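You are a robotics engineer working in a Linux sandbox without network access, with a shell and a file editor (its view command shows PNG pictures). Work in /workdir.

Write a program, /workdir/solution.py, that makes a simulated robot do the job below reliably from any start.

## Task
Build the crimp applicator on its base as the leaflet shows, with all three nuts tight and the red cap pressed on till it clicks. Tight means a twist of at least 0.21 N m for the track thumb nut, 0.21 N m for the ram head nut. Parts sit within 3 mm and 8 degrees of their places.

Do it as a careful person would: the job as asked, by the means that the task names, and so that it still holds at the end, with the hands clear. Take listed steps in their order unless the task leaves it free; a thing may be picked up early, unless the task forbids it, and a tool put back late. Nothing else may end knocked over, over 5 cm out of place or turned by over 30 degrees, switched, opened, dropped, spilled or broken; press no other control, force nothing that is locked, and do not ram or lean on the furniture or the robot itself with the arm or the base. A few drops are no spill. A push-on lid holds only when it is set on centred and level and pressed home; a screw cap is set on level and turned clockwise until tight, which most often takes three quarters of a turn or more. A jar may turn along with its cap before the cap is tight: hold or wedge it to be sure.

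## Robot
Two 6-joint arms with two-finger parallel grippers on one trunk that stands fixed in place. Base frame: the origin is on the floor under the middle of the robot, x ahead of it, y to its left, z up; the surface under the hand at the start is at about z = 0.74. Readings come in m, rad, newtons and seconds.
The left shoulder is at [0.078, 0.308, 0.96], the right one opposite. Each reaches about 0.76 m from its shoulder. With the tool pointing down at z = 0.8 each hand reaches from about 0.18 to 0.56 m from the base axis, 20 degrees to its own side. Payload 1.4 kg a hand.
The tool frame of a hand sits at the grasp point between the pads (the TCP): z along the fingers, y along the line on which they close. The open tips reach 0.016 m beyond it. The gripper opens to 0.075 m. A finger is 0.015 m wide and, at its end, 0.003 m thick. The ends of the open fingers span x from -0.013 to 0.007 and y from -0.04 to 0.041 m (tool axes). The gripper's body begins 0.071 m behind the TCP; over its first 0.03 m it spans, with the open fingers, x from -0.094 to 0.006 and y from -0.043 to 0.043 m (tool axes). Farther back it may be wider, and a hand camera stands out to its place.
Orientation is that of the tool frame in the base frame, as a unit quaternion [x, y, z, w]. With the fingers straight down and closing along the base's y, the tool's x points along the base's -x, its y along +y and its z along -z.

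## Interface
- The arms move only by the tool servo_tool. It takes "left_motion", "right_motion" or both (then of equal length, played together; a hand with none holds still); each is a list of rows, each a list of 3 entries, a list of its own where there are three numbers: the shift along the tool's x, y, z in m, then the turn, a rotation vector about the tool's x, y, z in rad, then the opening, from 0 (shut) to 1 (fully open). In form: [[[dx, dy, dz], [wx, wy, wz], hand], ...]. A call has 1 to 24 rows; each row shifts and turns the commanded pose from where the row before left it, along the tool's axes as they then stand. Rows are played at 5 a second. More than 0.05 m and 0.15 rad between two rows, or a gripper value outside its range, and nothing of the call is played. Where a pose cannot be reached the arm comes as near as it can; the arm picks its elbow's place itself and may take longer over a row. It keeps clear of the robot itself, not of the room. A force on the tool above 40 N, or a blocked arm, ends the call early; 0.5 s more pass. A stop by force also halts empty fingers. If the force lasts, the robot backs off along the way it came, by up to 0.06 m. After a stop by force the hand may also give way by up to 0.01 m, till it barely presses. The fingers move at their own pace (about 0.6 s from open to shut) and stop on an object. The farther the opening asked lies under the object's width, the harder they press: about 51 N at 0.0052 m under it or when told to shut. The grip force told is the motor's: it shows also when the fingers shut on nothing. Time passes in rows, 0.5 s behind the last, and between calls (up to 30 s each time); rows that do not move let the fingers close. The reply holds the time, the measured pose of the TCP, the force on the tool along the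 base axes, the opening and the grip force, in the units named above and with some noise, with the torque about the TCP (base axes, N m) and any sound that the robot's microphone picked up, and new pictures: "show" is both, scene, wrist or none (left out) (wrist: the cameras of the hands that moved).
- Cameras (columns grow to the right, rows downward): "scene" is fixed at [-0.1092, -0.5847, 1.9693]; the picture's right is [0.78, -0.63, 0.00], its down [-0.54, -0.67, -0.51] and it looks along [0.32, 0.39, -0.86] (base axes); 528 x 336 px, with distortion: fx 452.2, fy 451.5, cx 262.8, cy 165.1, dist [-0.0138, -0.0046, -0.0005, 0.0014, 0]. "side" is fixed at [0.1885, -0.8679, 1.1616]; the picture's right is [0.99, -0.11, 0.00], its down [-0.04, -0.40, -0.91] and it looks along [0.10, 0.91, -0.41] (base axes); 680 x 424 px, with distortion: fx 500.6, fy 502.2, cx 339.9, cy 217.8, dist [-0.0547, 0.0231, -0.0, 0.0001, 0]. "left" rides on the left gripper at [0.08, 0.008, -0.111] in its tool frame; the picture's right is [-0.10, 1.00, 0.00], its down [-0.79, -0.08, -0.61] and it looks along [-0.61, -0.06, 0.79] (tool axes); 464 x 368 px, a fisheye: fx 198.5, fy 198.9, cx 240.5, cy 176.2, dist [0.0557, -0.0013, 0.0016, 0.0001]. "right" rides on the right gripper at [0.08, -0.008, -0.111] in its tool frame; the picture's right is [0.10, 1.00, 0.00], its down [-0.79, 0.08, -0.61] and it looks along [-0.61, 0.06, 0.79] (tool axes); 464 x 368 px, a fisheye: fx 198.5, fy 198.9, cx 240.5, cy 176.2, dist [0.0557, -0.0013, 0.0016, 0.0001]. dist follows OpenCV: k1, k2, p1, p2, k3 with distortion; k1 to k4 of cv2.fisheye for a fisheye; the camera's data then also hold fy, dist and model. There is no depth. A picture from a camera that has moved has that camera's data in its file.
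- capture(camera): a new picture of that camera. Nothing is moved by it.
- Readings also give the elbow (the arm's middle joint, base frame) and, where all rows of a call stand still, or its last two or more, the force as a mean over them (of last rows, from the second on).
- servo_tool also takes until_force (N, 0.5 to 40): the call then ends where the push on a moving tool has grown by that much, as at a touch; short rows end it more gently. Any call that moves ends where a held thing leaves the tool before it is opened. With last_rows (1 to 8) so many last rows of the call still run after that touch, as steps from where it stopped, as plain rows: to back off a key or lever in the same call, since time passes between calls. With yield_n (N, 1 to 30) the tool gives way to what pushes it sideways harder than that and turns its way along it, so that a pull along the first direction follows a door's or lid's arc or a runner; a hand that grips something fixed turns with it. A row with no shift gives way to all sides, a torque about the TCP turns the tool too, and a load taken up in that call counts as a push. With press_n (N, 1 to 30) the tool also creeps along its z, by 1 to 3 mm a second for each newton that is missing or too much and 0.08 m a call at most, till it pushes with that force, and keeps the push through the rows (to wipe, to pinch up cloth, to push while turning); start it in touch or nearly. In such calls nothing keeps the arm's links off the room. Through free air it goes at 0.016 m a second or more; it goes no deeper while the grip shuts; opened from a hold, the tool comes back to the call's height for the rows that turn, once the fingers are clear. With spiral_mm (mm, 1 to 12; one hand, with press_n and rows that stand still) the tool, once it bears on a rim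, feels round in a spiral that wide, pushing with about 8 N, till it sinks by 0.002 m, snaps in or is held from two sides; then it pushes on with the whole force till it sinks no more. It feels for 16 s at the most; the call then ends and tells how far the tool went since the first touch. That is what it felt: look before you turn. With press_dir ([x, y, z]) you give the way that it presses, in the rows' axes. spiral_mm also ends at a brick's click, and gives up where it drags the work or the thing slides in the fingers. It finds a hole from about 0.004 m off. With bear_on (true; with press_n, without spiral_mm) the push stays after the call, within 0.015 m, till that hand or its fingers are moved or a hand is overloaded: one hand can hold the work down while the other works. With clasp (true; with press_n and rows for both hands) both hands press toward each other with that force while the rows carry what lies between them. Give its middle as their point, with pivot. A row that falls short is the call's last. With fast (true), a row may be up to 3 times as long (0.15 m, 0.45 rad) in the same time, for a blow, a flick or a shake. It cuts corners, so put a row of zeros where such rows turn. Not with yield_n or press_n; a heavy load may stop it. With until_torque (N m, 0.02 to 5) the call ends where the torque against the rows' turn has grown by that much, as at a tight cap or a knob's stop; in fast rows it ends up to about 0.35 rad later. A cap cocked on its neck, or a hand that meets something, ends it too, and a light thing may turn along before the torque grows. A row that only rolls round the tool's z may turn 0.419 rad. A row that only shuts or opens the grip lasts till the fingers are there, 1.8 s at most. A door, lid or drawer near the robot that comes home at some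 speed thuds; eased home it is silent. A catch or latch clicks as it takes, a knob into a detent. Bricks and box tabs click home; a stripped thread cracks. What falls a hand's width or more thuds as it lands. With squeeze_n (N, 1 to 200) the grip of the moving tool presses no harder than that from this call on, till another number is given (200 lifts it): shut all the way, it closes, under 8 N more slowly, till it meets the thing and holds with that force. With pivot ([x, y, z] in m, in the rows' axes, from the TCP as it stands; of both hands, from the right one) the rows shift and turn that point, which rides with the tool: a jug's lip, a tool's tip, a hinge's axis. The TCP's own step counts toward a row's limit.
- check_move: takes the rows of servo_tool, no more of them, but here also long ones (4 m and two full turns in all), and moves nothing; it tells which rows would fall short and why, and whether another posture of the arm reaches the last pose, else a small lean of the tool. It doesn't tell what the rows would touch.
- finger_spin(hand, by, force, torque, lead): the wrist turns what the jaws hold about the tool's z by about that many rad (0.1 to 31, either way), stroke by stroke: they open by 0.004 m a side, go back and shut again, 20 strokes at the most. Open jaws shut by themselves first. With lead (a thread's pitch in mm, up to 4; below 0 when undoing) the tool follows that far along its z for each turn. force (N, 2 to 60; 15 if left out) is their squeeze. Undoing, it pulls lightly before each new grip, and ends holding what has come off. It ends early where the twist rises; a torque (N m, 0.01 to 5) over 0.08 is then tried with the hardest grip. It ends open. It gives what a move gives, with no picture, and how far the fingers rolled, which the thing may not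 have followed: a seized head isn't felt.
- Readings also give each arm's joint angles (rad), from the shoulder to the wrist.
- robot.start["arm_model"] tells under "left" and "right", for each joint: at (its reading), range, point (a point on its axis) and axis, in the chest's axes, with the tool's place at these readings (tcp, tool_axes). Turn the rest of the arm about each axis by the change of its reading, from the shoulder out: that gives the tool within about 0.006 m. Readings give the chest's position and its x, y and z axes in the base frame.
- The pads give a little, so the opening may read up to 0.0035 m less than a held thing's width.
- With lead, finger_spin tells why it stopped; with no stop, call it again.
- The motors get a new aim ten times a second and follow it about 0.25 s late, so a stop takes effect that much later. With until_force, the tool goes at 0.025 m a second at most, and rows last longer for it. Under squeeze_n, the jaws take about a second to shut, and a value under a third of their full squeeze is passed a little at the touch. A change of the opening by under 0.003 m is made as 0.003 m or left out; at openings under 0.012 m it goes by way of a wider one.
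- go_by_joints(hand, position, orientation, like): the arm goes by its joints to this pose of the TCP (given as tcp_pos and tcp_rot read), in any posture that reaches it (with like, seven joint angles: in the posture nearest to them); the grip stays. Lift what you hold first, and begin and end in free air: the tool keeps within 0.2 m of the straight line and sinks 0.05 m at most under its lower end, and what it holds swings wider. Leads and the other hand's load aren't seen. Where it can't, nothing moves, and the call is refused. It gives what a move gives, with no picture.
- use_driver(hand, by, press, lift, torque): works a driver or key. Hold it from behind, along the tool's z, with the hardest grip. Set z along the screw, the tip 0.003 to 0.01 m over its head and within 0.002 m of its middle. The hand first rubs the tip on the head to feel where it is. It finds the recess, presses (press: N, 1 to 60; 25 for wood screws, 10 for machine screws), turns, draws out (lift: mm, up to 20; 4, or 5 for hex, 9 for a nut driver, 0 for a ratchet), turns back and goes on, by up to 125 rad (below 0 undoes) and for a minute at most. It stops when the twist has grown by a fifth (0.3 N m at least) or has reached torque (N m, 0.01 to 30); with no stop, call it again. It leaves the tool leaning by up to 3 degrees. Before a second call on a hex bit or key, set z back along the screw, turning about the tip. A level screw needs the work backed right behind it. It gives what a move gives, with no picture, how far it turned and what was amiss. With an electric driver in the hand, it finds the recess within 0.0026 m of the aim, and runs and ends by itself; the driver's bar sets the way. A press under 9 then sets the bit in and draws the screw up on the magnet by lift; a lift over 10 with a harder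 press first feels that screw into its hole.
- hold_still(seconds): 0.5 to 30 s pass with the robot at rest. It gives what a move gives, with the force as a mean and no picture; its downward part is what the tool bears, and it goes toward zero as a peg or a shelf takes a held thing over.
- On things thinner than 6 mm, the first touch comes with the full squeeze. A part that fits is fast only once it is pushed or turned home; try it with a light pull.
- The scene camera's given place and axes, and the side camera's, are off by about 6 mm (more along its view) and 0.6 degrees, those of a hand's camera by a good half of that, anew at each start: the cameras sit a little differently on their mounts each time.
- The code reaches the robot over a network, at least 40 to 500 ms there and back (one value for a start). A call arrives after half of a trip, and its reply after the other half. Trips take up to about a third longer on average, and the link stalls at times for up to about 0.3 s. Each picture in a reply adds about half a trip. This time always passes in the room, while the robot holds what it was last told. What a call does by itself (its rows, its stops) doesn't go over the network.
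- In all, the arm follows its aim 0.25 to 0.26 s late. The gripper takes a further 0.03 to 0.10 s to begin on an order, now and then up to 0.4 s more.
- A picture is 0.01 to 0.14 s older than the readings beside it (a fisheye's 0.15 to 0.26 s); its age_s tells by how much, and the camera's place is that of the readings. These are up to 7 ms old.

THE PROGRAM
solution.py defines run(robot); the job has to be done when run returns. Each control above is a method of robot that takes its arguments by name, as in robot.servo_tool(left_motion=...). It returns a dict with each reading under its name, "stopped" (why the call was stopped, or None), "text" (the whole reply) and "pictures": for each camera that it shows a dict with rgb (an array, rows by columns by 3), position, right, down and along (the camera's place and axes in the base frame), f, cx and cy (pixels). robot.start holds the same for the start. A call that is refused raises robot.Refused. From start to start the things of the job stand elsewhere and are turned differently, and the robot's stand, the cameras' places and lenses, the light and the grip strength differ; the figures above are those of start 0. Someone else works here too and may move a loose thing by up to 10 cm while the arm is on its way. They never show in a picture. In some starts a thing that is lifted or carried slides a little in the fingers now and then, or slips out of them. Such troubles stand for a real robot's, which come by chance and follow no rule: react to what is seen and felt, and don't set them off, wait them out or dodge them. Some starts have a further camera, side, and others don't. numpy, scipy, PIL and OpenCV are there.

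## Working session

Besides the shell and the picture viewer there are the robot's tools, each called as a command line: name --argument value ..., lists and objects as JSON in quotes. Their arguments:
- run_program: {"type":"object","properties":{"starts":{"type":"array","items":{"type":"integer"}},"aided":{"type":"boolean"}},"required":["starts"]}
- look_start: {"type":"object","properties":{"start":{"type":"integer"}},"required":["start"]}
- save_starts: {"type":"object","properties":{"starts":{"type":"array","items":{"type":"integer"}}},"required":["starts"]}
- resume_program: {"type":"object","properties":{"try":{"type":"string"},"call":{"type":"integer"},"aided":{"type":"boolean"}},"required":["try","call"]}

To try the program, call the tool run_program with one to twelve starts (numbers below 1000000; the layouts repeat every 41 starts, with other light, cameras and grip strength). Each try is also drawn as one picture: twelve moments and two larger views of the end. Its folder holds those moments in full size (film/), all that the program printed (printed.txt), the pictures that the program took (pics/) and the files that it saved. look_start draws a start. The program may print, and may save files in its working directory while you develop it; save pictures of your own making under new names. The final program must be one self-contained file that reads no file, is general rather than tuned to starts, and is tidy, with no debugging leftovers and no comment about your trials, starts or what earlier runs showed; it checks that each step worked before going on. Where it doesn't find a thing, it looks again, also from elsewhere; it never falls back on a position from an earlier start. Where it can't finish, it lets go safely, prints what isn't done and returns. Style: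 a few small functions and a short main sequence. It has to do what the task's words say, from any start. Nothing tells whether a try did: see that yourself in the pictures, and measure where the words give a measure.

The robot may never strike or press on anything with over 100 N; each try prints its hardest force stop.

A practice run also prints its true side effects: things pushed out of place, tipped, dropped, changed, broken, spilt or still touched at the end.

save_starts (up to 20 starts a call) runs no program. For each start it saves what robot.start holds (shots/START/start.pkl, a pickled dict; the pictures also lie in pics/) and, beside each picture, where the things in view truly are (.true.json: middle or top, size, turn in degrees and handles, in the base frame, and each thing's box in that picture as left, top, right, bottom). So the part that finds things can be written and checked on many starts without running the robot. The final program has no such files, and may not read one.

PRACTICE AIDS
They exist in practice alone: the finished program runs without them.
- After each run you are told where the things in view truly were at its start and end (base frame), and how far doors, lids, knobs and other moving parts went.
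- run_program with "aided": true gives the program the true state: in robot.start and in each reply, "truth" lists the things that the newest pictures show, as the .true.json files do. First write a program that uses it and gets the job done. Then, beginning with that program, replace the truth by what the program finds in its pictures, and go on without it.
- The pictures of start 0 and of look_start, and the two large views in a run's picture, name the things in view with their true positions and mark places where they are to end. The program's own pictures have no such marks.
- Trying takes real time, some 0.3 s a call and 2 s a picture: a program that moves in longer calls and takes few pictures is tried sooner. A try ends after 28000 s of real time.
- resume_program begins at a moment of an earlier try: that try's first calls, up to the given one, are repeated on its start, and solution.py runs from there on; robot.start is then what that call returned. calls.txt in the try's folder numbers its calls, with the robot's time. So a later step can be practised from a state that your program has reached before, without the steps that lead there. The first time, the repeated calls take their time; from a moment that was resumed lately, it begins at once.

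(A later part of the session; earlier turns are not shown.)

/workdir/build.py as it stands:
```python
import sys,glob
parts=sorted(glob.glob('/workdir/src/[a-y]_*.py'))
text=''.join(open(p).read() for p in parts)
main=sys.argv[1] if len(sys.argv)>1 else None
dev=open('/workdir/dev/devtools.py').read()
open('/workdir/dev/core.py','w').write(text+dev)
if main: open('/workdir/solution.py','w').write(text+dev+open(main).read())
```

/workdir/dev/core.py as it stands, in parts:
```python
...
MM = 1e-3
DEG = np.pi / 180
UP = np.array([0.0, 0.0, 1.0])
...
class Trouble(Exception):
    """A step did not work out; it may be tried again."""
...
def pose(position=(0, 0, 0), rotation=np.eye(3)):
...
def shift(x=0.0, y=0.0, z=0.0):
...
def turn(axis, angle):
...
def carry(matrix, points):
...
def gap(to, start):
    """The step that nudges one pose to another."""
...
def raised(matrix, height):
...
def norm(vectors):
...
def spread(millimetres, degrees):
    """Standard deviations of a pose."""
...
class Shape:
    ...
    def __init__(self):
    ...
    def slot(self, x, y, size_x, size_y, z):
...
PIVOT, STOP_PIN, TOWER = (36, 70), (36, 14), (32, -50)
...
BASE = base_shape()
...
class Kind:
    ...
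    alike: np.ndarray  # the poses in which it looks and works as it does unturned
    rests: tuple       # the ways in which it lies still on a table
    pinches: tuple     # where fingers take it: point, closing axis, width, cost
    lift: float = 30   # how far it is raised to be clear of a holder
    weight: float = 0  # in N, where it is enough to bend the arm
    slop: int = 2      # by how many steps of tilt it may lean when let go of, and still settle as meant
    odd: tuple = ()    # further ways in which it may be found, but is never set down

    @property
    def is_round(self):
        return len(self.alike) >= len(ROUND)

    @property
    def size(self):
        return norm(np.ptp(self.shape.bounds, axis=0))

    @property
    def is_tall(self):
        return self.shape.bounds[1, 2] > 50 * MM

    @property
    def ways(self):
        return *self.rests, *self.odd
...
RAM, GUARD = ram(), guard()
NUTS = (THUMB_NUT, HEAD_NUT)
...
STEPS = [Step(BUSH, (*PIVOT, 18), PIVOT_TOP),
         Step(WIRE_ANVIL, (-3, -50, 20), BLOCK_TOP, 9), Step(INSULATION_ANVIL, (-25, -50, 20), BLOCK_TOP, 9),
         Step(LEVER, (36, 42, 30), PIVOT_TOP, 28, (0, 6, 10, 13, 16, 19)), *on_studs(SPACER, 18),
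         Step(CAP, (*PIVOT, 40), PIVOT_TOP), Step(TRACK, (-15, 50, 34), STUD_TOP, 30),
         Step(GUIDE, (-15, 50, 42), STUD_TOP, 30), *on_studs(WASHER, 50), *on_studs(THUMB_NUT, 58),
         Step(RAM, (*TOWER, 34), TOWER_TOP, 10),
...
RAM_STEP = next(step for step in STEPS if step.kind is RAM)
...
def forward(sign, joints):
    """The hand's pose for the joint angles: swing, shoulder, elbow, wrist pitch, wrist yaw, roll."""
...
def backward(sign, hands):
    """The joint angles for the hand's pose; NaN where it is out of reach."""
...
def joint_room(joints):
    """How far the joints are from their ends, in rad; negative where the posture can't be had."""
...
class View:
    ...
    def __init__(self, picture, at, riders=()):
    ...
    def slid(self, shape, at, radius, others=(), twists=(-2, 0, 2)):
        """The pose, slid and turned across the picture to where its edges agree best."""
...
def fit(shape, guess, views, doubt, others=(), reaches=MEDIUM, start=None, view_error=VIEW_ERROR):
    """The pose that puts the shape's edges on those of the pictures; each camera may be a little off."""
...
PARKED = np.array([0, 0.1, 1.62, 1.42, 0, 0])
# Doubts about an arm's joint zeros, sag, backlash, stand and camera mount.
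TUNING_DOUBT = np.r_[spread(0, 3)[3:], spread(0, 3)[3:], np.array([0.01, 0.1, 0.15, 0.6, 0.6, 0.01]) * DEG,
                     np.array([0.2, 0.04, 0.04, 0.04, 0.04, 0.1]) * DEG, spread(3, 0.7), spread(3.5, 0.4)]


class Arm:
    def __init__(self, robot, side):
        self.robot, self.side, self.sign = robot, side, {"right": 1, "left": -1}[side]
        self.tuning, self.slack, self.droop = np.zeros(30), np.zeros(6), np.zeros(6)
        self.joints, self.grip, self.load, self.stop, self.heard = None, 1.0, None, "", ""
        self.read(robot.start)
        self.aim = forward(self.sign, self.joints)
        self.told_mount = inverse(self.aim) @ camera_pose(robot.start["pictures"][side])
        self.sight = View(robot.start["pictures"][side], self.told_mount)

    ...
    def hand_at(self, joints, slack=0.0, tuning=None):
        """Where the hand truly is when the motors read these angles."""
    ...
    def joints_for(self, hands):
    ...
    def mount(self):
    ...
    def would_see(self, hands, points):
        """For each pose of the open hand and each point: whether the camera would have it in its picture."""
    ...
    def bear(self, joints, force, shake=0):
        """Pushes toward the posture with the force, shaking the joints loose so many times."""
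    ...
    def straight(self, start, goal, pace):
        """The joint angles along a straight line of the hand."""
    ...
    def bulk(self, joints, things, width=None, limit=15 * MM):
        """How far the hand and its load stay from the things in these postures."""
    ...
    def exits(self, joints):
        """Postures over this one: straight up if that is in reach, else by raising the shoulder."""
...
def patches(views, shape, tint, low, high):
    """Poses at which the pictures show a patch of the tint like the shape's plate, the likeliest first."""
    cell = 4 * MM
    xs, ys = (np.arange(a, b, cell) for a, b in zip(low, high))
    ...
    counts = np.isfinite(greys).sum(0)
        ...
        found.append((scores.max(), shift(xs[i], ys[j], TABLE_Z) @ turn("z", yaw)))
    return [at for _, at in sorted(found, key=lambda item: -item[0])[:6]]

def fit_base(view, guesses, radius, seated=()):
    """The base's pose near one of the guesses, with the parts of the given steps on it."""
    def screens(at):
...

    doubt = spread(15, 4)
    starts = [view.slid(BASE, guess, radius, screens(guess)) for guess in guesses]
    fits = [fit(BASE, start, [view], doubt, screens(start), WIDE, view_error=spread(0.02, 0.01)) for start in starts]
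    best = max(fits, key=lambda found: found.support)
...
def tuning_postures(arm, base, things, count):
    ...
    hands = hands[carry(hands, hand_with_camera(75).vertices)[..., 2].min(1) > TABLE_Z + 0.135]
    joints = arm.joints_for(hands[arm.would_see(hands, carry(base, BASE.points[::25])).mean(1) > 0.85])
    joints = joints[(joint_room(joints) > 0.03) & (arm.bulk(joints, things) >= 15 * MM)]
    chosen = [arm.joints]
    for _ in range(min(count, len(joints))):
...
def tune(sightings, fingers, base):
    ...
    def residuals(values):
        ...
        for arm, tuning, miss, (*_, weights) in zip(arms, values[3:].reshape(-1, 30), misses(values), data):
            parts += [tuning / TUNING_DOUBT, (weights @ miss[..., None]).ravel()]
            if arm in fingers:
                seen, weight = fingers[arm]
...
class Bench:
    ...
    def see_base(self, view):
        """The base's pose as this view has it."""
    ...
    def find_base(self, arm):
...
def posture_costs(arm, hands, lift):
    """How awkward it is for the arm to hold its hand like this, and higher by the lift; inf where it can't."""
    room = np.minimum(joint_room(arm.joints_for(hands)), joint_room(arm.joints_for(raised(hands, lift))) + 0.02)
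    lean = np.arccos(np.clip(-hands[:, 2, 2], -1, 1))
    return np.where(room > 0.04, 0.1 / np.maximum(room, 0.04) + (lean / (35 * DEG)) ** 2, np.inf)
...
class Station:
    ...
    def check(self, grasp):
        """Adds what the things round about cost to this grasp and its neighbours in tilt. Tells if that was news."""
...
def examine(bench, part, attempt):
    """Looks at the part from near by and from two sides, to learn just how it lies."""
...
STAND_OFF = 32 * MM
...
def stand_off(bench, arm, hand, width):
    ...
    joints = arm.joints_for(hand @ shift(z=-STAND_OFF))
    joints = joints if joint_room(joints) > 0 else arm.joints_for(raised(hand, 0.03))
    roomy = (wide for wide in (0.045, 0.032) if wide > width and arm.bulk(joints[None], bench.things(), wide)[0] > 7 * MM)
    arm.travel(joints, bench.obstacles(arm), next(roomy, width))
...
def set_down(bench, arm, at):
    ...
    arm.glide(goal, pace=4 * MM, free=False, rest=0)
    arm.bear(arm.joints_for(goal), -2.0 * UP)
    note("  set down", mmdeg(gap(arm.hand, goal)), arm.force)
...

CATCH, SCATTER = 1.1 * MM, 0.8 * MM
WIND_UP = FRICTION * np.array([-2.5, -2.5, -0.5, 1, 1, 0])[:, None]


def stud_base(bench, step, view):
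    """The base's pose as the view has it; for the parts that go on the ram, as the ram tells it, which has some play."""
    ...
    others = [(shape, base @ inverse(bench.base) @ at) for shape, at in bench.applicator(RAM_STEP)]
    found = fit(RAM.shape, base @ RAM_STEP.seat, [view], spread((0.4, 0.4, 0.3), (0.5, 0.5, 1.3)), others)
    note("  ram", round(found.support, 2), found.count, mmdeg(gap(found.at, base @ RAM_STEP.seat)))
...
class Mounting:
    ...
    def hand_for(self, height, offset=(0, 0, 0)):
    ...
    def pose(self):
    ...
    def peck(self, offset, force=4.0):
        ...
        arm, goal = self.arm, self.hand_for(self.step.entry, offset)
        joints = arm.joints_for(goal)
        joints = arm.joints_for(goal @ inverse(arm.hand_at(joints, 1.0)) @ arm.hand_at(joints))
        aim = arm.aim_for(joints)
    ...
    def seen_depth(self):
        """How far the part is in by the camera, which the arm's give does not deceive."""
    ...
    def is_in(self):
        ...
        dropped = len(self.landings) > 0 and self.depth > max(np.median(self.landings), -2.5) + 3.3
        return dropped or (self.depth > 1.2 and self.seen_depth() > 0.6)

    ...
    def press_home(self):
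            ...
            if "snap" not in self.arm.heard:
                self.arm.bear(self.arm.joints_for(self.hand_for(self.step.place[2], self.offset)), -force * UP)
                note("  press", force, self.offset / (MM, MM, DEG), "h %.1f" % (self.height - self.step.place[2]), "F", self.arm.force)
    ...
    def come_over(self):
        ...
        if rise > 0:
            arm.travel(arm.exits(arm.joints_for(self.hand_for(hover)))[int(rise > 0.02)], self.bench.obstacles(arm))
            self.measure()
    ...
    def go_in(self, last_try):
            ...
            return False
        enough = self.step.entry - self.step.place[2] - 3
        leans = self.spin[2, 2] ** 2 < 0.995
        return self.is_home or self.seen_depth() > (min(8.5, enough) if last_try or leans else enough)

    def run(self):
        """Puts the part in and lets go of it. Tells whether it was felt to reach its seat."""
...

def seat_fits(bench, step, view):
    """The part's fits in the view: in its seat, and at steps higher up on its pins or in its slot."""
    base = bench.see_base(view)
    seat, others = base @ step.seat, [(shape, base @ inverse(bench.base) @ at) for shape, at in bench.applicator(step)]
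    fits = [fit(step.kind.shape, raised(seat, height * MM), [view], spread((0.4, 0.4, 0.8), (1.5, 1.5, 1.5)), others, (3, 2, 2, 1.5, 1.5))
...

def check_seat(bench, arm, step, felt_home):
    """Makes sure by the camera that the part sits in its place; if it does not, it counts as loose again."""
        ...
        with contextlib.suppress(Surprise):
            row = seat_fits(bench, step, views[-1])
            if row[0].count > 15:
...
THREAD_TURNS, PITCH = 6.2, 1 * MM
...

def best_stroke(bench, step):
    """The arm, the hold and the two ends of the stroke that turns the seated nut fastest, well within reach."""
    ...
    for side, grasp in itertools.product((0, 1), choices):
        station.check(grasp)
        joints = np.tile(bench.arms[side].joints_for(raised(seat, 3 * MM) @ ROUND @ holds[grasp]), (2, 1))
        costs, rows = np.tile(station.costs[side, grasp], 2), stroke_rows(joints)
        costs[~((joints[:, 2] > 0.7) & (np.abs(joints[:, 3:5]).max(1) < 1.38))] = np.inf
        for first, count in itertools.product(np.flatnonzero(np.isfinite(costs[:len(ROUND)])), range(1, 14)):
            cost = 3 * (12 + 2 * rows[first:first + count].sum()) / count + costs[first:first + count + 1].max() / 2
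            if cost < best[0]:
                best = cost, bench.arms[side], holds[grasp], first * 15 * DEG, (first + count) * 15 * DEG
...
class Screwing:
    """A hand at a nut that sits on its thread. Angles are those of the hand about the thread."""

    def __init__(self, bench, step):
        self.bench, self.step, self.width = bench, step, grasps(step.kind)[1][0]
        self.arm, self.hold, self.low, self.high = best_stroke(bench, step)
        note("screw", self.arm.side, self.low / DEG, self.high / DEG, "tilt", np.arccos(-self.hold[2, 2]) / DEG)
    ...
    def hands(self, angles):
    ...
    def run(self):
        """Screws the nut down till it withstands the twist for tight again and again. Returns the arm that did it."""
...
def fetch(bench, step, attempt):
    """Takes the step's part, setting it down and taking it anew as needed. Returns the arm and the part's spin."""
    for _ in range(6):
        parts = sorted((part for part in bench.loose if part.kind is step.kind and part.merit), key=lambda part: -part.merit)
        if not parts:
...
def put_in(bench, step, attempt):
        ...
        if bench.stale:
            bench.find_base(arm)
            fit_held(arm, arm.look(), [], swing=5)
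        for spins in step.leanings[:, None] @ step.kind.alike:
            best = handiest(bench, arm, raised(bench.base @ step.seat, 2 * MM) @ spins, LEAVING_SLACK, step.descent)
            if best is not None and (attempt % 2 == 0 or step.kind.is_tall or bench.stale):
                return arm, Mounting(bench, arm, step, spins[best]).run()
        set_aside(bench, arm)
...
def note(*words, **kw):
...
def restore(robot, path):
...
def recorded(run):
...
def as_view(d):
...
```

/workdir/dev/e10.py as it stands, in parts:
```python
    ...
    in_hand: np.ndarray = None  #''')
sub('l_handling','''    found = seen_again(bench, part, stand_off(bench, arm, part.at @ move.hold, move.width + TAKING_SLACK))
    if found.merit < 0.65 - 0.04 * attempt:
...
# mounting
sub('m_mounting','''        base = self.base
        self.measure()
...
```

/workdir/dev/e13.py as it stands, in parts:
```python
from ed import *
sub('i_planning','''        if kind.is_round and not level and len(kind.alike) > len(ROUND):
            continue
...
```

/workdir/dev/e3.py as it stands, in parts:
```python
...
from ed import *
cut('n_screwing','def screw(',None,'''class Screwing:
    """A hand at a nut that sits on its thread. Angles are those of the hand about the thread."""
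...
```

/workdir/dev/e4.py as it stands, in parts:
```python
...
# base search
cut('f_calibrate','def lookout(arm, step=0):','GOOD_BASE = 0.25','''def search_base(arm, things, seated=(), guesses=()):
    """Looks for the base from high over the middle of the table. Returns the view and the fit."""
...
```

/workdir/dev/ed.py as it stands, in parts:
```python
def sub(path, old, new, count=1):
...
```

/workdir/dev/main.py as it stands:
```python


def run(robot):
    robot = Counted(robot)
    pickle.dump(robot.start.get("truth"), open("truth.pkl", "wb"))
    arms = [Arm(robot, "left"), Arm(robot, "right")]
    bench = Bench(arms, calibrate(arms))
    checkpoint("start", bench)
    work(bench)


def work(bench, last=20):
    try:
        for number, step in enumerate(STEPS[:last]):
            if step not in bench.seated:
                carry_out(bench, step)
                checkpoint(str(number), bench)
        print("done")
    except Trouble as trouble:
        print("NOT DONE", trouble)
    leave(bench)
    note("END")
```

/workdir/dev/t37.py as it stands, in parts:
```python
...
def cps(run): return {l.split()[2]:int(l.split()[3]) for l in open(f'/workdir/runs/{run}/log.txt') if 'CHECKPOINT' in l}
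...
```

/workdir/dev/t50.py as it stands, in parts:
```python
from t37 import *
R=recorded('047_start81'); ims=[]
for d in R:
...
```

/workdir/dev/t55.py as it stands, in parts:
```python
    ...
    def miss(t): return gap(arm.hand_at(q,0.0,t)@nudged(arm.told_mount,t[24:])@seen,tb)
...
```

```bash
cd /workdir/dev; cat ed.py; cat > e14.py <<'E'
from ed import *
sub('e_arm','''# Doubts about an arm's joint zeros, sag, backlash, stand and camera mount.
TUNING_DOUBT = np.r_[spread(0, 3)[3:], spread(0, 3)[3:], np.array([0.01, 0.1, 0.15, 0.6, 0.6, 0.01]) * DEG,
                     np.array([0.2, 0.04, 0.04, 0.04, 0.04, 0.1]) * DEG, spread(3, 0.7), spread(3.5, 0.4)]
''','''# An arm's joint zeros, sag, backlash, stand and camera mount: their usual values, and the doubts about them.
USUAL_TUNING = np.r_[0, -0.6, 0.4, 0, 0, 0, 0, 0.06, 0, 0.45, 0.45, np.zeros(11), -0.5, np.zeros(7)] * DEG
TUNING_DOUBT = np.r_[np.array([0.5, 0.9, 0.9, 2.5, 1.5, 2.5, 0.01, 0.04, 0.07, 0.25, 0.3, 0.01]) * DEG,
                     np.array([0.2, 0.04, 0.04, 0.04, 0.04, 0.1]) * DEG, spread(20, 0.4), spread(3.5, 0.4)]
''')
sub('e_arm','self.tuning, self.slack, self.droop = np.zeros(30),','self.tuning, self.slack, self.droop = USUAL_TUNING,')
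sub('e_arm','''    @property
    def hand(self):
''','''    def reach(self, hand):
        joints = self.joints_for(hand)
        if joint_room(joints) < -0.08:
            raise Trouble(f"the {self.side} arm can't reach there")
        return joints

    def room(self, hands):
        """How far the joints are from their ends for these poses, by the motors' readings and in truth."""
        return np.minimum(joint_room(self.joints_for(hands)), joint_room(backward(self.sign, hands)) + 0.02)

    @property
    def hand(self):
''')
sub('f_calibrate','''            parts += [tuning / TUNING_DOUBT, (weights @ miss[..., None]).ravel()]
''','''            at_work = np.array([-0.3 * arm.sign, 0.5, 1.4, 1.24, 0, 0])
            astray = gap(arm.hand_at(at_work, 0.0, tuning), raised(forward(arm.sign, at_work), 2 * MM))[:3]
            parts += [(tuning - USUAL_TUNING) / TUNING_DOUBT, astray / (2.4 * MM), (weights @ miss[..., None]).ravel()]
''')
sub('f_calibrate','''    joints = arm.joints_for(hands[arm.would_see(hands, carry(base, BASE.points[::25])).mean(1) > 0.85])
    joints = joints[(joint_room(joints) > 0.03) & (arm.bulk(joints, things) >= 15 * MM)]
''','''    hands = hands[(arm.would_see(hands, carry(base, BASE.points[::25])).mean(1) > 0.85) & (arm.room(hands) > 0.03)]
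    joints = arm.joints_for(hands)
    joints = joints[(joints[:, 2] > 0.7) & (arm.bulk(joints, things) >= 15 * MM)]
''')
sub('f_calibrate','''    doubt = spread(15, 4)
    starts = [view.slid(BASE, guess, radius, screens(guess)) for guess in guesses]
''','''    doubt, zooms = spread(15, 4), (0,) if radius < 15 else (-0.09, -0.045, 0, 0.045, 0.09)
    guesses = [pose(zoom * (guess[:3, 3] - view.eye)) @ guess for guess in guesses for zoom in zooms]
    starts = [view.slid(BASE, guess, radius, screens(guess)) for guess in guesses]
''')
sub('f_calibrate','key=lambda item: -item[0])[:6]]','key=lambda item: -item[0])[:4]]')
sub('i_planning','''    room = np.minimum(joint_room(arm.joints_for(hands)), joint_room(arm.joints_for(raised(hands, lift))) + 0.02)
''','''    room = np.minimum(arm.room(hands), joint_room(arm.joints_for(raised(hands, lift))) + 0.02)
''')
sub('l_handling','''    joints = joints if joint_room(joints) > 0 else arm.joints_for(raised(hand, 0.03))
''','''    joints = joints if joint_room(joints) > 0 else arm.exits(arm.reach(hand))[0]
''')
sub('l_handling','arm.bear(arm.joints_for(goal), -2.0 * UP)','arm.bear(arm.reach(goal), -2.0 * UP)')
sub('m_mounting','''        joints = arm.joints_for(goal)
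        joints = arm.joints_for(goal @''','''        joints = arm.reach(goal)
        joints = arm.reach(goal @''')
sub('m_mounting','self.arm.bear(self.arm.joints_for(self.hand_for(self.step.place[2], self.offset))','self.arm.bear(self.arm.reach(self.hand_for(self.step.place[2], self.offset))')
sub('m_mounting','arm.exits(arm.joints_for(self.hand_for(hover)))','arm.exits(arm.reach(self.hand_for(hover)))')
sub('m_mounting','(self.depth > 1.2 and self.seen_depth() > 0.6)','(self.depth > 2.4 and self.seen_depth() > 2.3)')
sub('m_mounting','''        enough = self.step.entry - self.step.place[2] - 3
        leans = self.spin[2, 2] ** 2 < 0.995
        return self.is_home or self.seen_depth() > (min(8.5, enough) if last_try or leans else enough)
''','''        enough = LEANING_DEPTH if self.leans else self.step.entry - self.step.place[2] - 3
        return self.is_home or self.seen_depth() > (min(8.5, enough) if last_try else enough)
''')
sub('m_mounting','''    @property
    def depth(self):
''','''    @property
    def leans(self):
        return self.spin[2, 2] ** 2 < 0.995

    @property
    def depth(self):
''')
sub('m_mounting','''CATCH, SCATTER = 1.1 * MM, 0.8 * MM
''','''CATCH, SCATTER = 1.1 * MM, 0.8 * MM
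LEANING_DEPTH = 6.9  # a leaning lever this far down has caught both its pins, and settles when let go of
RAM_SAG = shift(TOWER[0] * MM, 0, 55 * MM) @ turn("y", -0.9 * DEG) @ shift(-TOWER[0] * MM, 0, -55 * MM)
''')
sub('m_mounting','''    found = fit(RAM.shape, base @ RAM_STEP.seat, [view]''','''    base = base @ RAM_SAG
    found = fit(RAM.shape, base @ RAM_STEP.seat, [view]''')
sub('m_mounting','''def seat_fits(bench, step, view):
    """The part's fits in the view: in its seat, and at steps higher up on its pins or in its slot."""
    base = bench.see_base(view)
    seat, others = base @ step.seat, [''','''def seat_fits(bench, step, view, rise):
    """The part's fits in the view: so far over its seat, and at steps higher up on its pins or in its slot."""
    base = stud_base(bench, step, view)
    seat, others = raised(base @ step.seat, rise), [''')
sub('m_mounting','def check_seat(bench, arm, step, felt_home):','def check_seat(bench, arm, step, felt_home, rise=0.0):')
sub('m_mounting','seat_fits(bench, step, views[-1])','seat_fits(bench, step, views[-1], rise)')
sub('n_screwing','def best_stroke(bench, step):','def best_stroke(bench, step, whim):')
sub('n_screwing','''        station.check(grasp)
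''','''        station.check(grasp)
        fancy = whim * bench.dice.uniform()
''')
sub('n_screwing','costs[first:first + count + 1].max() / 2\n','costs[first:first + count + 1].max() / 2 + fancy\n')
sub('n_screwing','def __init__(self, bench, step):','def __init__(self, bench, step, attempt):')
sub('n_screwing','= best_stroke(bench, step)','= best_stroke(bench, step, min(attempt, 5))')
sub('p_job','''                bench.find_base(arm)
            if step.kind in NUTS:
                arm, felt_home = Screwing(bench, step).run(), True
''','''                bench.find_base(arm)
                if step.kind in NUTS:
                    check_seat(bench, arm, step, True, PITCH * max(THREAD_TURNS - bench.turns, 0))
            if step.kind in NUTS:
                arm, felt_home = Screwing(bench, step, attempt).run(), True
''')
E
python e14.py; cd ..; grep -n "joints_for\|fit_base(" src/[g-p]*.py | cut -c1-170
```

```text
def sub(path, old, new, count=1):
    path='/workdir/src/'+path+'.py' if '/' not in path else path
    s=open(path).read()
    assert old in s, (path, old[:80])
    open(path,'w').write(s.replace(old,new,count))
def cut(path, start, end, new):
    path='/workdir/src/'+path+'.py' if '/' not in path else path
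    s=open(path).read()
    i=s.index(start); j=len(s) if end is None else s.index(end,i)
    open(path,'w').write(s[:i]+new+s[j:])
src/i_planning.py:31:    room = np.minimum(arm.room(hands), joint_room(arm.joints_for(raised(hands, lift))) + 0.02)
src/j_looking.py:44:        if joint_room(arm.joints_for(hands[i])) > 0.02:
src/j_looking.py:45:            return arm.joints_for(hands[i])
src/j_looking.py:65:    hands = hands[joint_room(arm.joints_for(hands)) > 0.03]
src/j_looking.py:75:    return shortest_tour(arm.joints, list(arm.joints_for(hands[chosen[len(views):]])))
src/k_dragging.py:39:    arm.travel(arm.joints_for(raised(first, DRAG_LIFT)), bench.obstacles(arm), DRAG_WIDTH)
src/l_handling.py:34:    joints = arm.joints_for(hand @ shift(z=-STAND_OFF))
src/l_handling.py:113:    arm.travel(arm.joints_for(raised(at, bench.lift(part)) @ inverse(part.in_hand)), bench.obstacles(arm))
src/m_mounting.py:165:        arm.travel(arm.joints_for(self.hand_for(hover)), self.bench.obstacles(arm))
src/n_screwing.py:25:        joints = np.tile(bench.arms[side].joints_for(raised(seat, 3 * MM) @ ROUND @ holds[grasp]), (2, 1))
src/n_screwing.py:57:        rows = np.r_[0, np.cumsum(np.maximum(stroke_rows(arm.joints_for(self.hands(angles))), abs(end - start) / 29 / pace))]
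src/n_screwing.py:58:        path = arm.joints_for(self.hands(np.interp(np.linspace(0, rows[-1], int(rows[-1]) + 2), rows, angles)))
```

```bash
cd /workdir; cat src/j_looking.py src/k_dragging.py
```

```text
# ---------------------------------------------------------------- taking a closer look

WELL_SEEN = 110  # so many edge points two close views show of the smallest part


@lru_cache(None)
def lookouts(sign):
    """Many poses of the hand over the table, from which to choose where to look from."""
    low, high = (0.2, -0.62, 0.79, -2.6, -1.4, -0.4), (0.64, 0.62, 1.0, 2.6, 0.4, 0.4)
    x, y, z, yaw, pitch, roll = np.random.default_rng(0).uniform(low, high, (200000, 6)).T
    hands = shift(x, y, z) @ turn("z", yaw) @ turn("y", pitch) @ turn("x", roll) @ FINGERS_DOWN
    hands = hands[joint_room(backward(sign, hands)) > 0.1]
    rooms = [clearance(hand_with_camera(75), batch, [(TABLE, shift(z=TABLE_Z)), (TRUNK, np.eye(4))], 0.03)
             for batch in np.array_split(hands, 40)]
    return hands[np.concatenate(rooms) >= 0.03]


def vantage(arm, bench, target, eyes=(), without=None, size=15 * MM):
    """A posture from which the camera sees the target from near by, and from another side than the given eyes."""
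    hands, other = lookouts(arm.sign), bench.other(arm)
    wrists, other_wrist = (poses[..., 1, :] @ inverse(WRIST_TO_TCP)[:, 3] for poses in (hands, other.hand))
    rays = target - hands[:, :3] @ arm.mount[:, 3]
    ahead = np.sum(unit(rays) * (hands[:, :3, :3] @ arm.mount[:3, 2]), 1)
    costs = norm(rays) / 0.03 + 3 * (1 - ahead) + 3 * norm(hands[:, :3, 3] - arm.hand[:3, 3])
    costs += 0.3 * (3 - np.sum(hands[:, :3, :3] * arm.hand[:3, :3], (1, 2))) + 8 * np.maximum(unit(rays)[:, 2] + 0.5, 0)
    for eye in eyes:
        costs += 6 * np.cos(angle_between(rays, target - eye)) ** 2
    order = np.flatnonzero((ahead > 0.6) & (arm.sign * (other_wrist - wrists) > 0.12))
    order = order[np.argsort(costs[order])]
    compass = np.array([(0, 0, 0), (1, 0, 0), (-1, 0, 0), (0, 1, 0), (0, -1, 0)])
    points, frame = target + size * (0.8 * compass + 0.5 * norm(compass)[:, None] * UP), target + (size + 10 * MM) * compass
    obstacles, screens = bench.obstacles(arm), placed_planes(bench.things(without) + other.body()[:1])
    found = []
    for batch in np.split(order[:6000], range(150, min(len(order), 6000), 150)):
        batch = batch[arm.would_see(hands[batch], frame).all(1)]
        for things in (obstacles[-3:], obstacles[:-3]):
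            batch = batch[clearance(hand_with_camera(75), hands[batch], things, 0.028) >= 0.028]
        found += [(costs[i] + 10 * hidden(target - rays[i], points, screens).mean(), i) for i in batch]
        if len(found) > 60 or (found and len(batch) and min(found)[0] <= costs[batch[-1]]):
            break
    for _, i in sorted(found):
        if joint_room(arm.joints_for(hands[i])) > 0.02:
            return arm.joints_for(hands[i])
    raise Trouble(f"the {arm.side} camera can't get a view")


def look_at(arm, bench, target, eyes=(), without=None, size=15 * MM):
    arm.travel(vantage(arm, bench, target, eyes, without, size), bench.obstacles(arm), OPENING)
    return arm.look()


def survey_postures(arm, bench, count, views):
    """Postures high over this arm's half of the table, from which the camera best sees what the views have not."""
    xs, ys = np.meshgrid(np.arange(-0.24, 0.16, 0.022), np.arange(-0.03, 0.5 if views else 0.46, 0.022))
    points = carry(bench.first_base, np.c_[xs.ravel(), -arm.sign * ys.ravel(), np.full(xs.size, 0.012)])
    screens = placed_planes([thing for thing in bench.things()[3:] if np.ptp(thing[0].bounds, axis=0)[2] > 0.03])
    hands = lookouts(arm.sign)
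    cameras = hands @ arm.mount
    keep = (cameras[:, 2, 2] < -0.7) & (cameras[:, 2, 3] < TABLE_Z + 0.27) & (arm.sign * hands[:, 1, 3] < 0.03)
    keep[keep] = carry(hands[keep], hand_with_camera(75).vertices)[..., 2].min(1) > TABLE_Z + 0.135
    hands = bench.dice.permutation(hands[keep])[:400]
    hands = hands[clearance(hand_with_camera(75), hands, bench.obstacles(arm), 0.02) >= 0.02]
    hands = hands[joint_room(arm.joints_for(hands)) > 0.03]
    hands = np.concatenate([[view.at @ inverse(arm.mount) for view in views], hands]) if views else hands
    eyes = (hands @ arm.mount)[:, :3, 3]
    shown = np.array([arm.would_see(hand[None], points)[0] & ~hidden(eye, points, screens, -4 * MM) for hand, eye in zip(hands, eyes)])
    worth = shown * np.minimum((0.2 / norm(points - eyes[:, None])) ** 3, 0.5)
    unseen, chosen = np.ones(len(points)), []
    for number in range(len(views) + count):
        chosen.append(number if number < len(views) else (worth @ unseen ** 2).argmax())
        unseen *= 1 - worth[chosen[-1]]
        worth = worth * np.minimum(norm(eyes - eyes[chosen[-1]]) / 0.1, 1)[:, None] if number >= len(views) else worth
    return shortest_tour(arm.joints, list(arm.joints_for(hands[chosen[len(views):]])))


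def look_round(bench, arm, count, views):
    """Adds pictures of this arm's half of the table to the views."""
    bench.call_on(arm)
    for number, joints in enumerate(survey_postures(arm, bench, count, views)):
        arm.travel(joints, bench.obstacles(arm) + [(CLUTTER, bench.first_base)] * (number > 0), OPENING)
        views.append(arm.look())


def survey(bench):
    """Finds the boards and all loose parts afresh, and looks again for those that are not clearly seen."""
    sides = [], []
    for side, board in enumerate((LEFT_BOARD, RACK)):
        look_round(bench, bench.arms[side], 7, sides[side])
        found = find_board(sides[side], board, bench.boards[side], bench.applicator())
        note("board", found.support, mmdeg(gap(found.at, bench.boards[side])))
        bench.boards[side] = found.at if found.support > 0.15 else bench.boards[side]
    tall = [part for part in bench.loose if part.kind in (GUARD, WIRE_CRIMPER, INSULATION_CRIMPER)]
    for part in bench.loose:
        part.at, part.merit = bench.boards[1] @ HOMES[part.kind] if part in tall else part.at, 0
    locate(bench, sum(sides, []), tall, 0.02)
    locate(bench, sum(sides, []), [part for part in bench.loose if part.merit < 0.4], 0.34)
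    note_parts(bench)
    doubtful = [part for part in bench.loose if part.merit < 0.45 or bench.times_missed(part.kind, part.at)]
    if doubtful:
        for side in (1, 0):
            look_round(bench, bench.arms[side], 4, sides[side])
        locate(bench, sum(sides, []), doubtful, 0.6)
        note_parts(bench, doubtful)
    bench.stale = False


def levelled(bench, kind, at):
    """The nearest pose in which the part lies in one of its ways on the table, a board or the base's plate."""
    ups = products(kind.ways, kind.alike)[:, 2, :3] @ at[:3, :3].T
    up, middle = ups[ups[:, 2].argmax()], pose(kind.centre(at))
    flat = nudged(middle, np.r_[0, 0, 0, unit(np.cross(up, UP)) * angle_between(up, UP)]) @ inverse(middle) @ at
    return raised(flat, TABLE_Z + floor_heights(bench, kind.centre(flat)[None])[0] - kind.lowest(flat))


def readings(bench, part, views, guess, merit):
    """Fits of the part that start from the guess, level and leaning: their worth, merit, fit and whether it is level."""
    kind, flat = part.kind, levelled(bench, part.kind, guess)
    over = (kind.centre(guess) - kind.centre(flat))[2] * (norm(gap(flat, guess)[3:]) < 8 * DEG)
    if bench.at_home(kind, guess):
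        starts = [(guess, guess, spread((2, 2, 0.5), 1.5), True)]
    else:
        starts = [(flat, raised(flat, np.clip(over, -3 * MM, 3 * MM)), spread((3, 3, 0.5), (0.4, 0.4, 8)), True),
                  (guess, guess, spread(3, 8), False)]
    for at, start, doubt, level in starts:
        found = fit(kind.shape, at, views, doubt, bench.things(part), WIDE, start, SURVEY_ERROR)
        points = carry(found.at, kind.shape.filling)
        sunk = np.mean(points[:, 2] < TABLE_Z + floor_heights(bench, points) - 2.5 * MM) > 0.06
        things = [] if bench.at_home(kind, found.at) else bench.things(part)[3:4] + bench.applicator()
        sunk = sunk or clearance(kind.shape, found.at[None], things)[0] < -3.5 * MM
        likelihood = 0.6 if sunk else 1 if level else 0.87
        yield likelihood * found.merit * min(found.count / WELL_SEEN, 1) + 0.4 * merit, merit, found, level


def scanned(bench, part, views, centre):
    """The level poses round the centre, in any of the part's ways, whose edges lie best on those of the views."""
    kind, choices, shifts = part.kind, [], np.moveaxis(np.mgrid[-9:10, -9:10, -2.8:2.9:1.4], 0, -1) * MM
    spot = np.r_[centre[:2], TABLE_Z + floor_heights(bench, centre[None])[0]]
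    for way in kind.ways:
        for at in kind.resting(spot, ROUND[:1 if kind.is_round and abs(way[2, 2]) > 0.9 else None] @ way):
            scores = np.zeros(shifts.shape[:3])
            for view in views:
                points, tangents = (each[::1 + len(each) // 70] for each in view.visible(kind.shape, at, bench.things(part)))
                if len(points) > 10:
                    steps = view.project(centre + shifts.reshape(-1, 3)) - view.project(centre)
                    scores += view.alignment(carry(at, points), tangents @ at[:3, :3].T, steps).reshape(scores.shape)
            choices.append((scores.max(), pose(shifts.reshape(-1, 3)[scores.argmax()]) @ at))
    return [at for _, at in sorted(choices, key=lambda choice: -choice[0])[:5]]


def recognise(bench, part, views):
    """The fit that the close views bear out best among the part's ways to lie, and whether it is level in that one."""
    kind, rng, choices = part.kind, np.random.default_rng(0), []
    for merit, _, guess in hypotheses(bench, views, [part], max(20 * MM, kind.size / 3), 2)[:5]:
        choices += readings(bench, part, views, guess, merit)
    for merit, guess in [(part.merit, part.at), *part.rivals]:
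        choices += readings(bench, part, views, guess, 0.8 * merit)
    for number in range(11):
        _, merit, found, level = max(choices, key=lambda choice: choice[0])
        if found.likeness < 0.7 and not bench.at_home(kind, found.at):
            middle, step = pose(kind.centre(found.at)), rng.normal(size=6) * spread(2, min(12, 0.8 / kind.size))
            for guess in [nudged(middle, step) @ inverse(middle) @ found.at] if number else scanned(bench, part, views, middle[:3, 3]):
                choices += readings(bench, part, views, guess, merit)
    note("  choices", len(choices), [(round(float(c[0]), 2), round(float(c[2].support), 2), round(float(c[2].likeness), 2), "L" if c[3] else "f", int(np.arccos(np.clip(c[2].at[2, 2], -1, 1)) / DEG)) for c in sorted(choices, key=lambda c: -c[0])[:4]])
    return max(choices, key=lambda choice: choice[0])[2:]


def close_error(kind, across):
    """How far off a close view may be; the smaller the part, the less its size tells of its distance."""
    return spread((across, across, 0.07 / kind.size), across / 3)


def seen_again(bench, part, view):
    """The fit of an examined part in the view of the hand that is about to touch it."""
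    doubt = spread((2, 2, 1), (0.3, 0.3, 2)) if part.level else spread((2, 2, 1.2), 2.5)
    steps = swayed(part.at, pose(part.centre), doubt)
    found = best_fit(part.shape, part.at, [view], steps, bench.things(part), 6, close_error(part.kind, 0.3))
    if found.likeness < 0.5:
        wider = best_fit(part.shape, part.at, [view], 1.6 * steps, bench.things(part), 20, close_error(part.kind, 0.3))
        found = wider if wider.merit > 1.15 * found.merit else found
    note("  hover", round(found.support, 2), "like %.2f" % found.likeness, found.count, mmdeg(gap(found.at, part.at)))
    show(view, part.shape, found.at)
    return found


def examine(bench, part, attempt):
    """Looks at the part from near by and from two sides, to learn just how it lies."""
    arm, views = bench.arms[int(part.centre[1] < bench.base[1, 3])], []
    bench.call_on(arm)
    for _ in range(2):
        views.append(look_at(arm, bench, part.centre, [view.eye for view in views], part, min(part.kind.size / 2, 0.045)))
    found, level = recognise(bench, part, views)
    moved = min(norm(part.kind.centre(found.at) - part.kind.centre(at)) for _, at in [(0, part.at), *part.rivals])
    note("  examined", part.kind.name, "%.2f" % found.support, "like %.2f" % found.likeness, found.count, "moved %.1f" % (moved / MM), level, truth_note(bench, arm, part.kind, found.at))
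    for view in views:
        show(view, part.shape, found.at)
    if found.likeness * min(found.count / WELL_SEEN, 1) < max(0.5 - 0.02 * attempt, 0.4):
        bench.misses.append((part.kind, part.centre))
        raise Surprise(f"the {part.kind.name} is not where it was")
    part.at = raised(found.at, max(TABLE_Z - part.kind.lowest(found.at), 0))
    part.level, part.sure, part.rivals = level, found.likeness > 0.58, ()
    if moved > 12 * MM and not attempt:
        raise Surprise(f"the {part.kind.name} has moved")


# ---------------------------------------------------------------- dragging a part to where a hand can take it

AWKWARD, DRAG_LIFT, DRAG_WIDTH, DRAG_FORCE = 10.0, 20 * MM, 3 * MM, 3.0


def better_places(bench, part):
    """The level shifts of the part that leave it where it is easy enough to take, the best first."""
    kind, things, found = part.kind, bench.things(part), []
    for way in np.vstack([length * ROUND[::2, :3, 0] for length in (0.03, 0.055)]):
        at, passed = levelled(bench, kind, pose(way) @ part.at), pose(np.linspace(0.3, 1, 4)[:, None] * way) @ part.at
        even = np.ptp(floor_heights(bench, carry(at, kind.shape.vertices))) == 0 and kind.centre(at)[2] < part.centre[2] + 2 * MM
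        if even and kind.centre(at)[0] > bench.first_base[0, 3] - 0.2 and clearance(kind.shape, passed, things).min() > 2 * MM:
            found.append((Station(bench, kind, at, things, TAKING_SLACK, 30 * MM).best()[0], way))
    return [way for cost, way in sorted(found, key=lambda each: each[0]) if cost < 0.7 * AWKWARD]


def dragging_stroke(bench, part, way):
    """The arm and the two ends of the best stroke that shifts the part by the way with the fingertips on it, or None."""
    below = part.centre - 5 * MM * unit(way)
    share = ray_entries(below + 0.1 * UP, below[None] - 0.1 * UP, placed_planes([(part.shape, part.at)])).min()
    top = below + (0.1 - 0.2 * min(share, 0.5) + 1.5 * MM) * UP
    yaw, tilt, easing, roll = DEG * np.array(list(itertools.product(range(0, 360, 15), range(0, 57, 4), (0, 14), (-90, 0, 90)))).T
    path = np.array([pose(top + share * way) @ turn("z", yaw) @ turn("y", tilt - share * easing) @ FINGERS_DOWN
                     @ turn("z", roll) @ shift(-1.3 * MM, 0, -FINGER_TIP) for share in np.linspace(0, 1, 4)])
    costs = np.array([posture_costs(arm, path[0], DRAG_LIFT) + posture_costs(arm, path[-1], DRAG_LIFT) for arm in bench.arms])
    some, things = np.flatnonzero(np.isfinite(costs).any(0)), bench.floor() + bench.things(part)
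    for hands in path:
        some = some[clearance(hand_with_camera(round(DRAG_WIDTH / MM)), hands[some], things, 5 * MM) >= 5 * MM]
    if not len(some):
        return None
    side, best = divmod(costs[:, some].argmin(), len(some))
    return bench.arms[side], path[0, some[best]], path[-1, some[best]]


def drag(bench, part, arm, first, last):
    bench.call_on(arm)
    arm.travel(arm.joints_for(raised(first, DRAG_LIFT)), bench.obstacles(arm), DRAG_WIDTH)
    off = pose(part.kind.centre(seen_again(bench, part, arm.look()).at) - part.centre)
    for _ in range(2):
        arm.glide(raised(off @ first, 3 * MM), pace=5 * MM)
    path = arm.straight(off @ first, off @ last, 3 * MM)
    arm.bear(path[0], -DRAG_FORCE * UP)
    arm.follow(path, free=False, push=np.array([arm.strain(joints, -DRAG_FORCE * UP) for joints in path]))
    arm.glide(raised(arm.hand, DRAG_LIFT), free=False)


def make_way(bench, part):
    """Drags a part that lies out of reach or hemmed in to a better place. Tells whether it did."""
    if bench.at_home(part.kind, part.at) or first_station(bench, part, bench.things(part))[1].best()[0] < AWKWARD:
        return False
    for way in better_places(bench, part):
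        if stroke := dragging_stroke(bench, part, way):
            note("rake", stroke[0].side, way / MM, "tilt", np.arccos([-stroke[1][2, 2], -stroke[2][2, 2]]) / DEG)
            drag(bench, part, *stroke)
            part.at = levelled(bench, part.kind, pose(way) @ part.at)
            return True
    return False
```

```bash
cd /workdir/dev; cat > e15.py <<'E'
from ed import *
sub('p_job','''    for _ in range(6):
        parts''','''    for handled in range(6):
        parts''')
sub('p_job','examine(bench, part, attempt)','examine(bench, part, attempt + handled)')
sub('p_job','''        except Trouble as trouble:
            note("TROUBLE", trouble)
''','''        except (Trouble, ValueError) as trouble:
            note("TROUBLE", trouble, "" if isinstance(trouble, Trouble) else __import__("traceback").format_exc())
''')
E
python e15.py; cd ..; python build.py dev/main.py; cd dev; cat > t57.py <<'E'
from t37 import *
run='047_start25'; bench=restore(Rb,f'/workdir/runs/{run}/cp_18.pkl'); R=recorded(run); step=STEPS[19]; bench.seated.append(step)
c=cps(run)['18']
for d in R:
    if d['call']>c and d['load'] is None and norm(d['hand'][:3,3]-(bench.base@step.seat)[:3,3])<0.06:
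        seat_fits(bench,step,as_view(d),0.006); break
run='047_start27'; bench=restore(Rb,f'/workdir/runs/{run}/cp_18.pkl'); bench.seated.append(step)
s=Screwing(bench,step,0); arm=s.arm; h=s.hands(s.high); print(arm.joints_for(h),arm.joints_for(h@shift(z=-STAND_OFF)),arm.exits(arm.reach(h))[0]); print(arm.straight(arm.hand_at(arm.exits(arm.reach(h))[0]),h,6*MM))
d=recorded(run)[-1]; seat_fits(bench,step,as_view(d),0.006)
for d in recorded('047_start81')[:2]:
    view=as_view(d); t=time.time(); f=fit_base(view,patches([view], BASE, (0, 0, -1), (0.22, -0.36), (0.8, 0.4)),22); print(f.support,time.time()-t)
E
OMP_NUM_THREADS=1 python t57.py
```

```text
   0   base 0.47 411 [-0.06  0.75 -0.79  0.18  0.11  0.14]
   0   ram 0.57 76 [-0.12 -0.04  0.08  0.05 -0.24  0.15]
   0   seat 107 [ 0.02 -0.11 -0.29 -0.    0.15  0.  ] like -0.09 [0.11 0.06 0.07 0.07 0.08 0.07]
   1 screw right 300.0 479.99999999999994 tilt 7.500000000000012
[ 0.57  0.87  0.93  1.37 -0.11 -1.56] [ 0.56  0.89  0.78  1.51 -0.11 -1.57] [ 0.57  0.8   0.93  1.44 -0.11 -1.56]
[[ 0.57  0.81  0.94  1.43 -0.11 -1.56]
 [ 0.57  0.82  0.94  1.42 -0.11 -1.56]
 [ 0.57  0.83  0.94  1.4  -0.11 -1.56]
 [ 0.57  0.85  0.94  1.39 -0.11 -1.56]
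 [ 0.57  0.86  0.94  1.38 -0.11 -1.56]
 [ 0.57  0.87  0.93  1.37 -0.11 -1.56]]
   2   base 0.42 322 [ 0.49 -0.38  0.17 -0.06 -0.27 -0.03]
   2   ram 0.61 71 [ 0.04 -0.04  0.01  0.01  0.21  0.34]
   2   seat 91 [ 0.21 -0.02  1.13  0.09  0.49  0.  ] like 0.50 [0.42 0.43 0.17 0.21 0.22 0.14]
0.3383932684264319 1.9175903797149658
0.33611331097777736 1.9093761444091797
```

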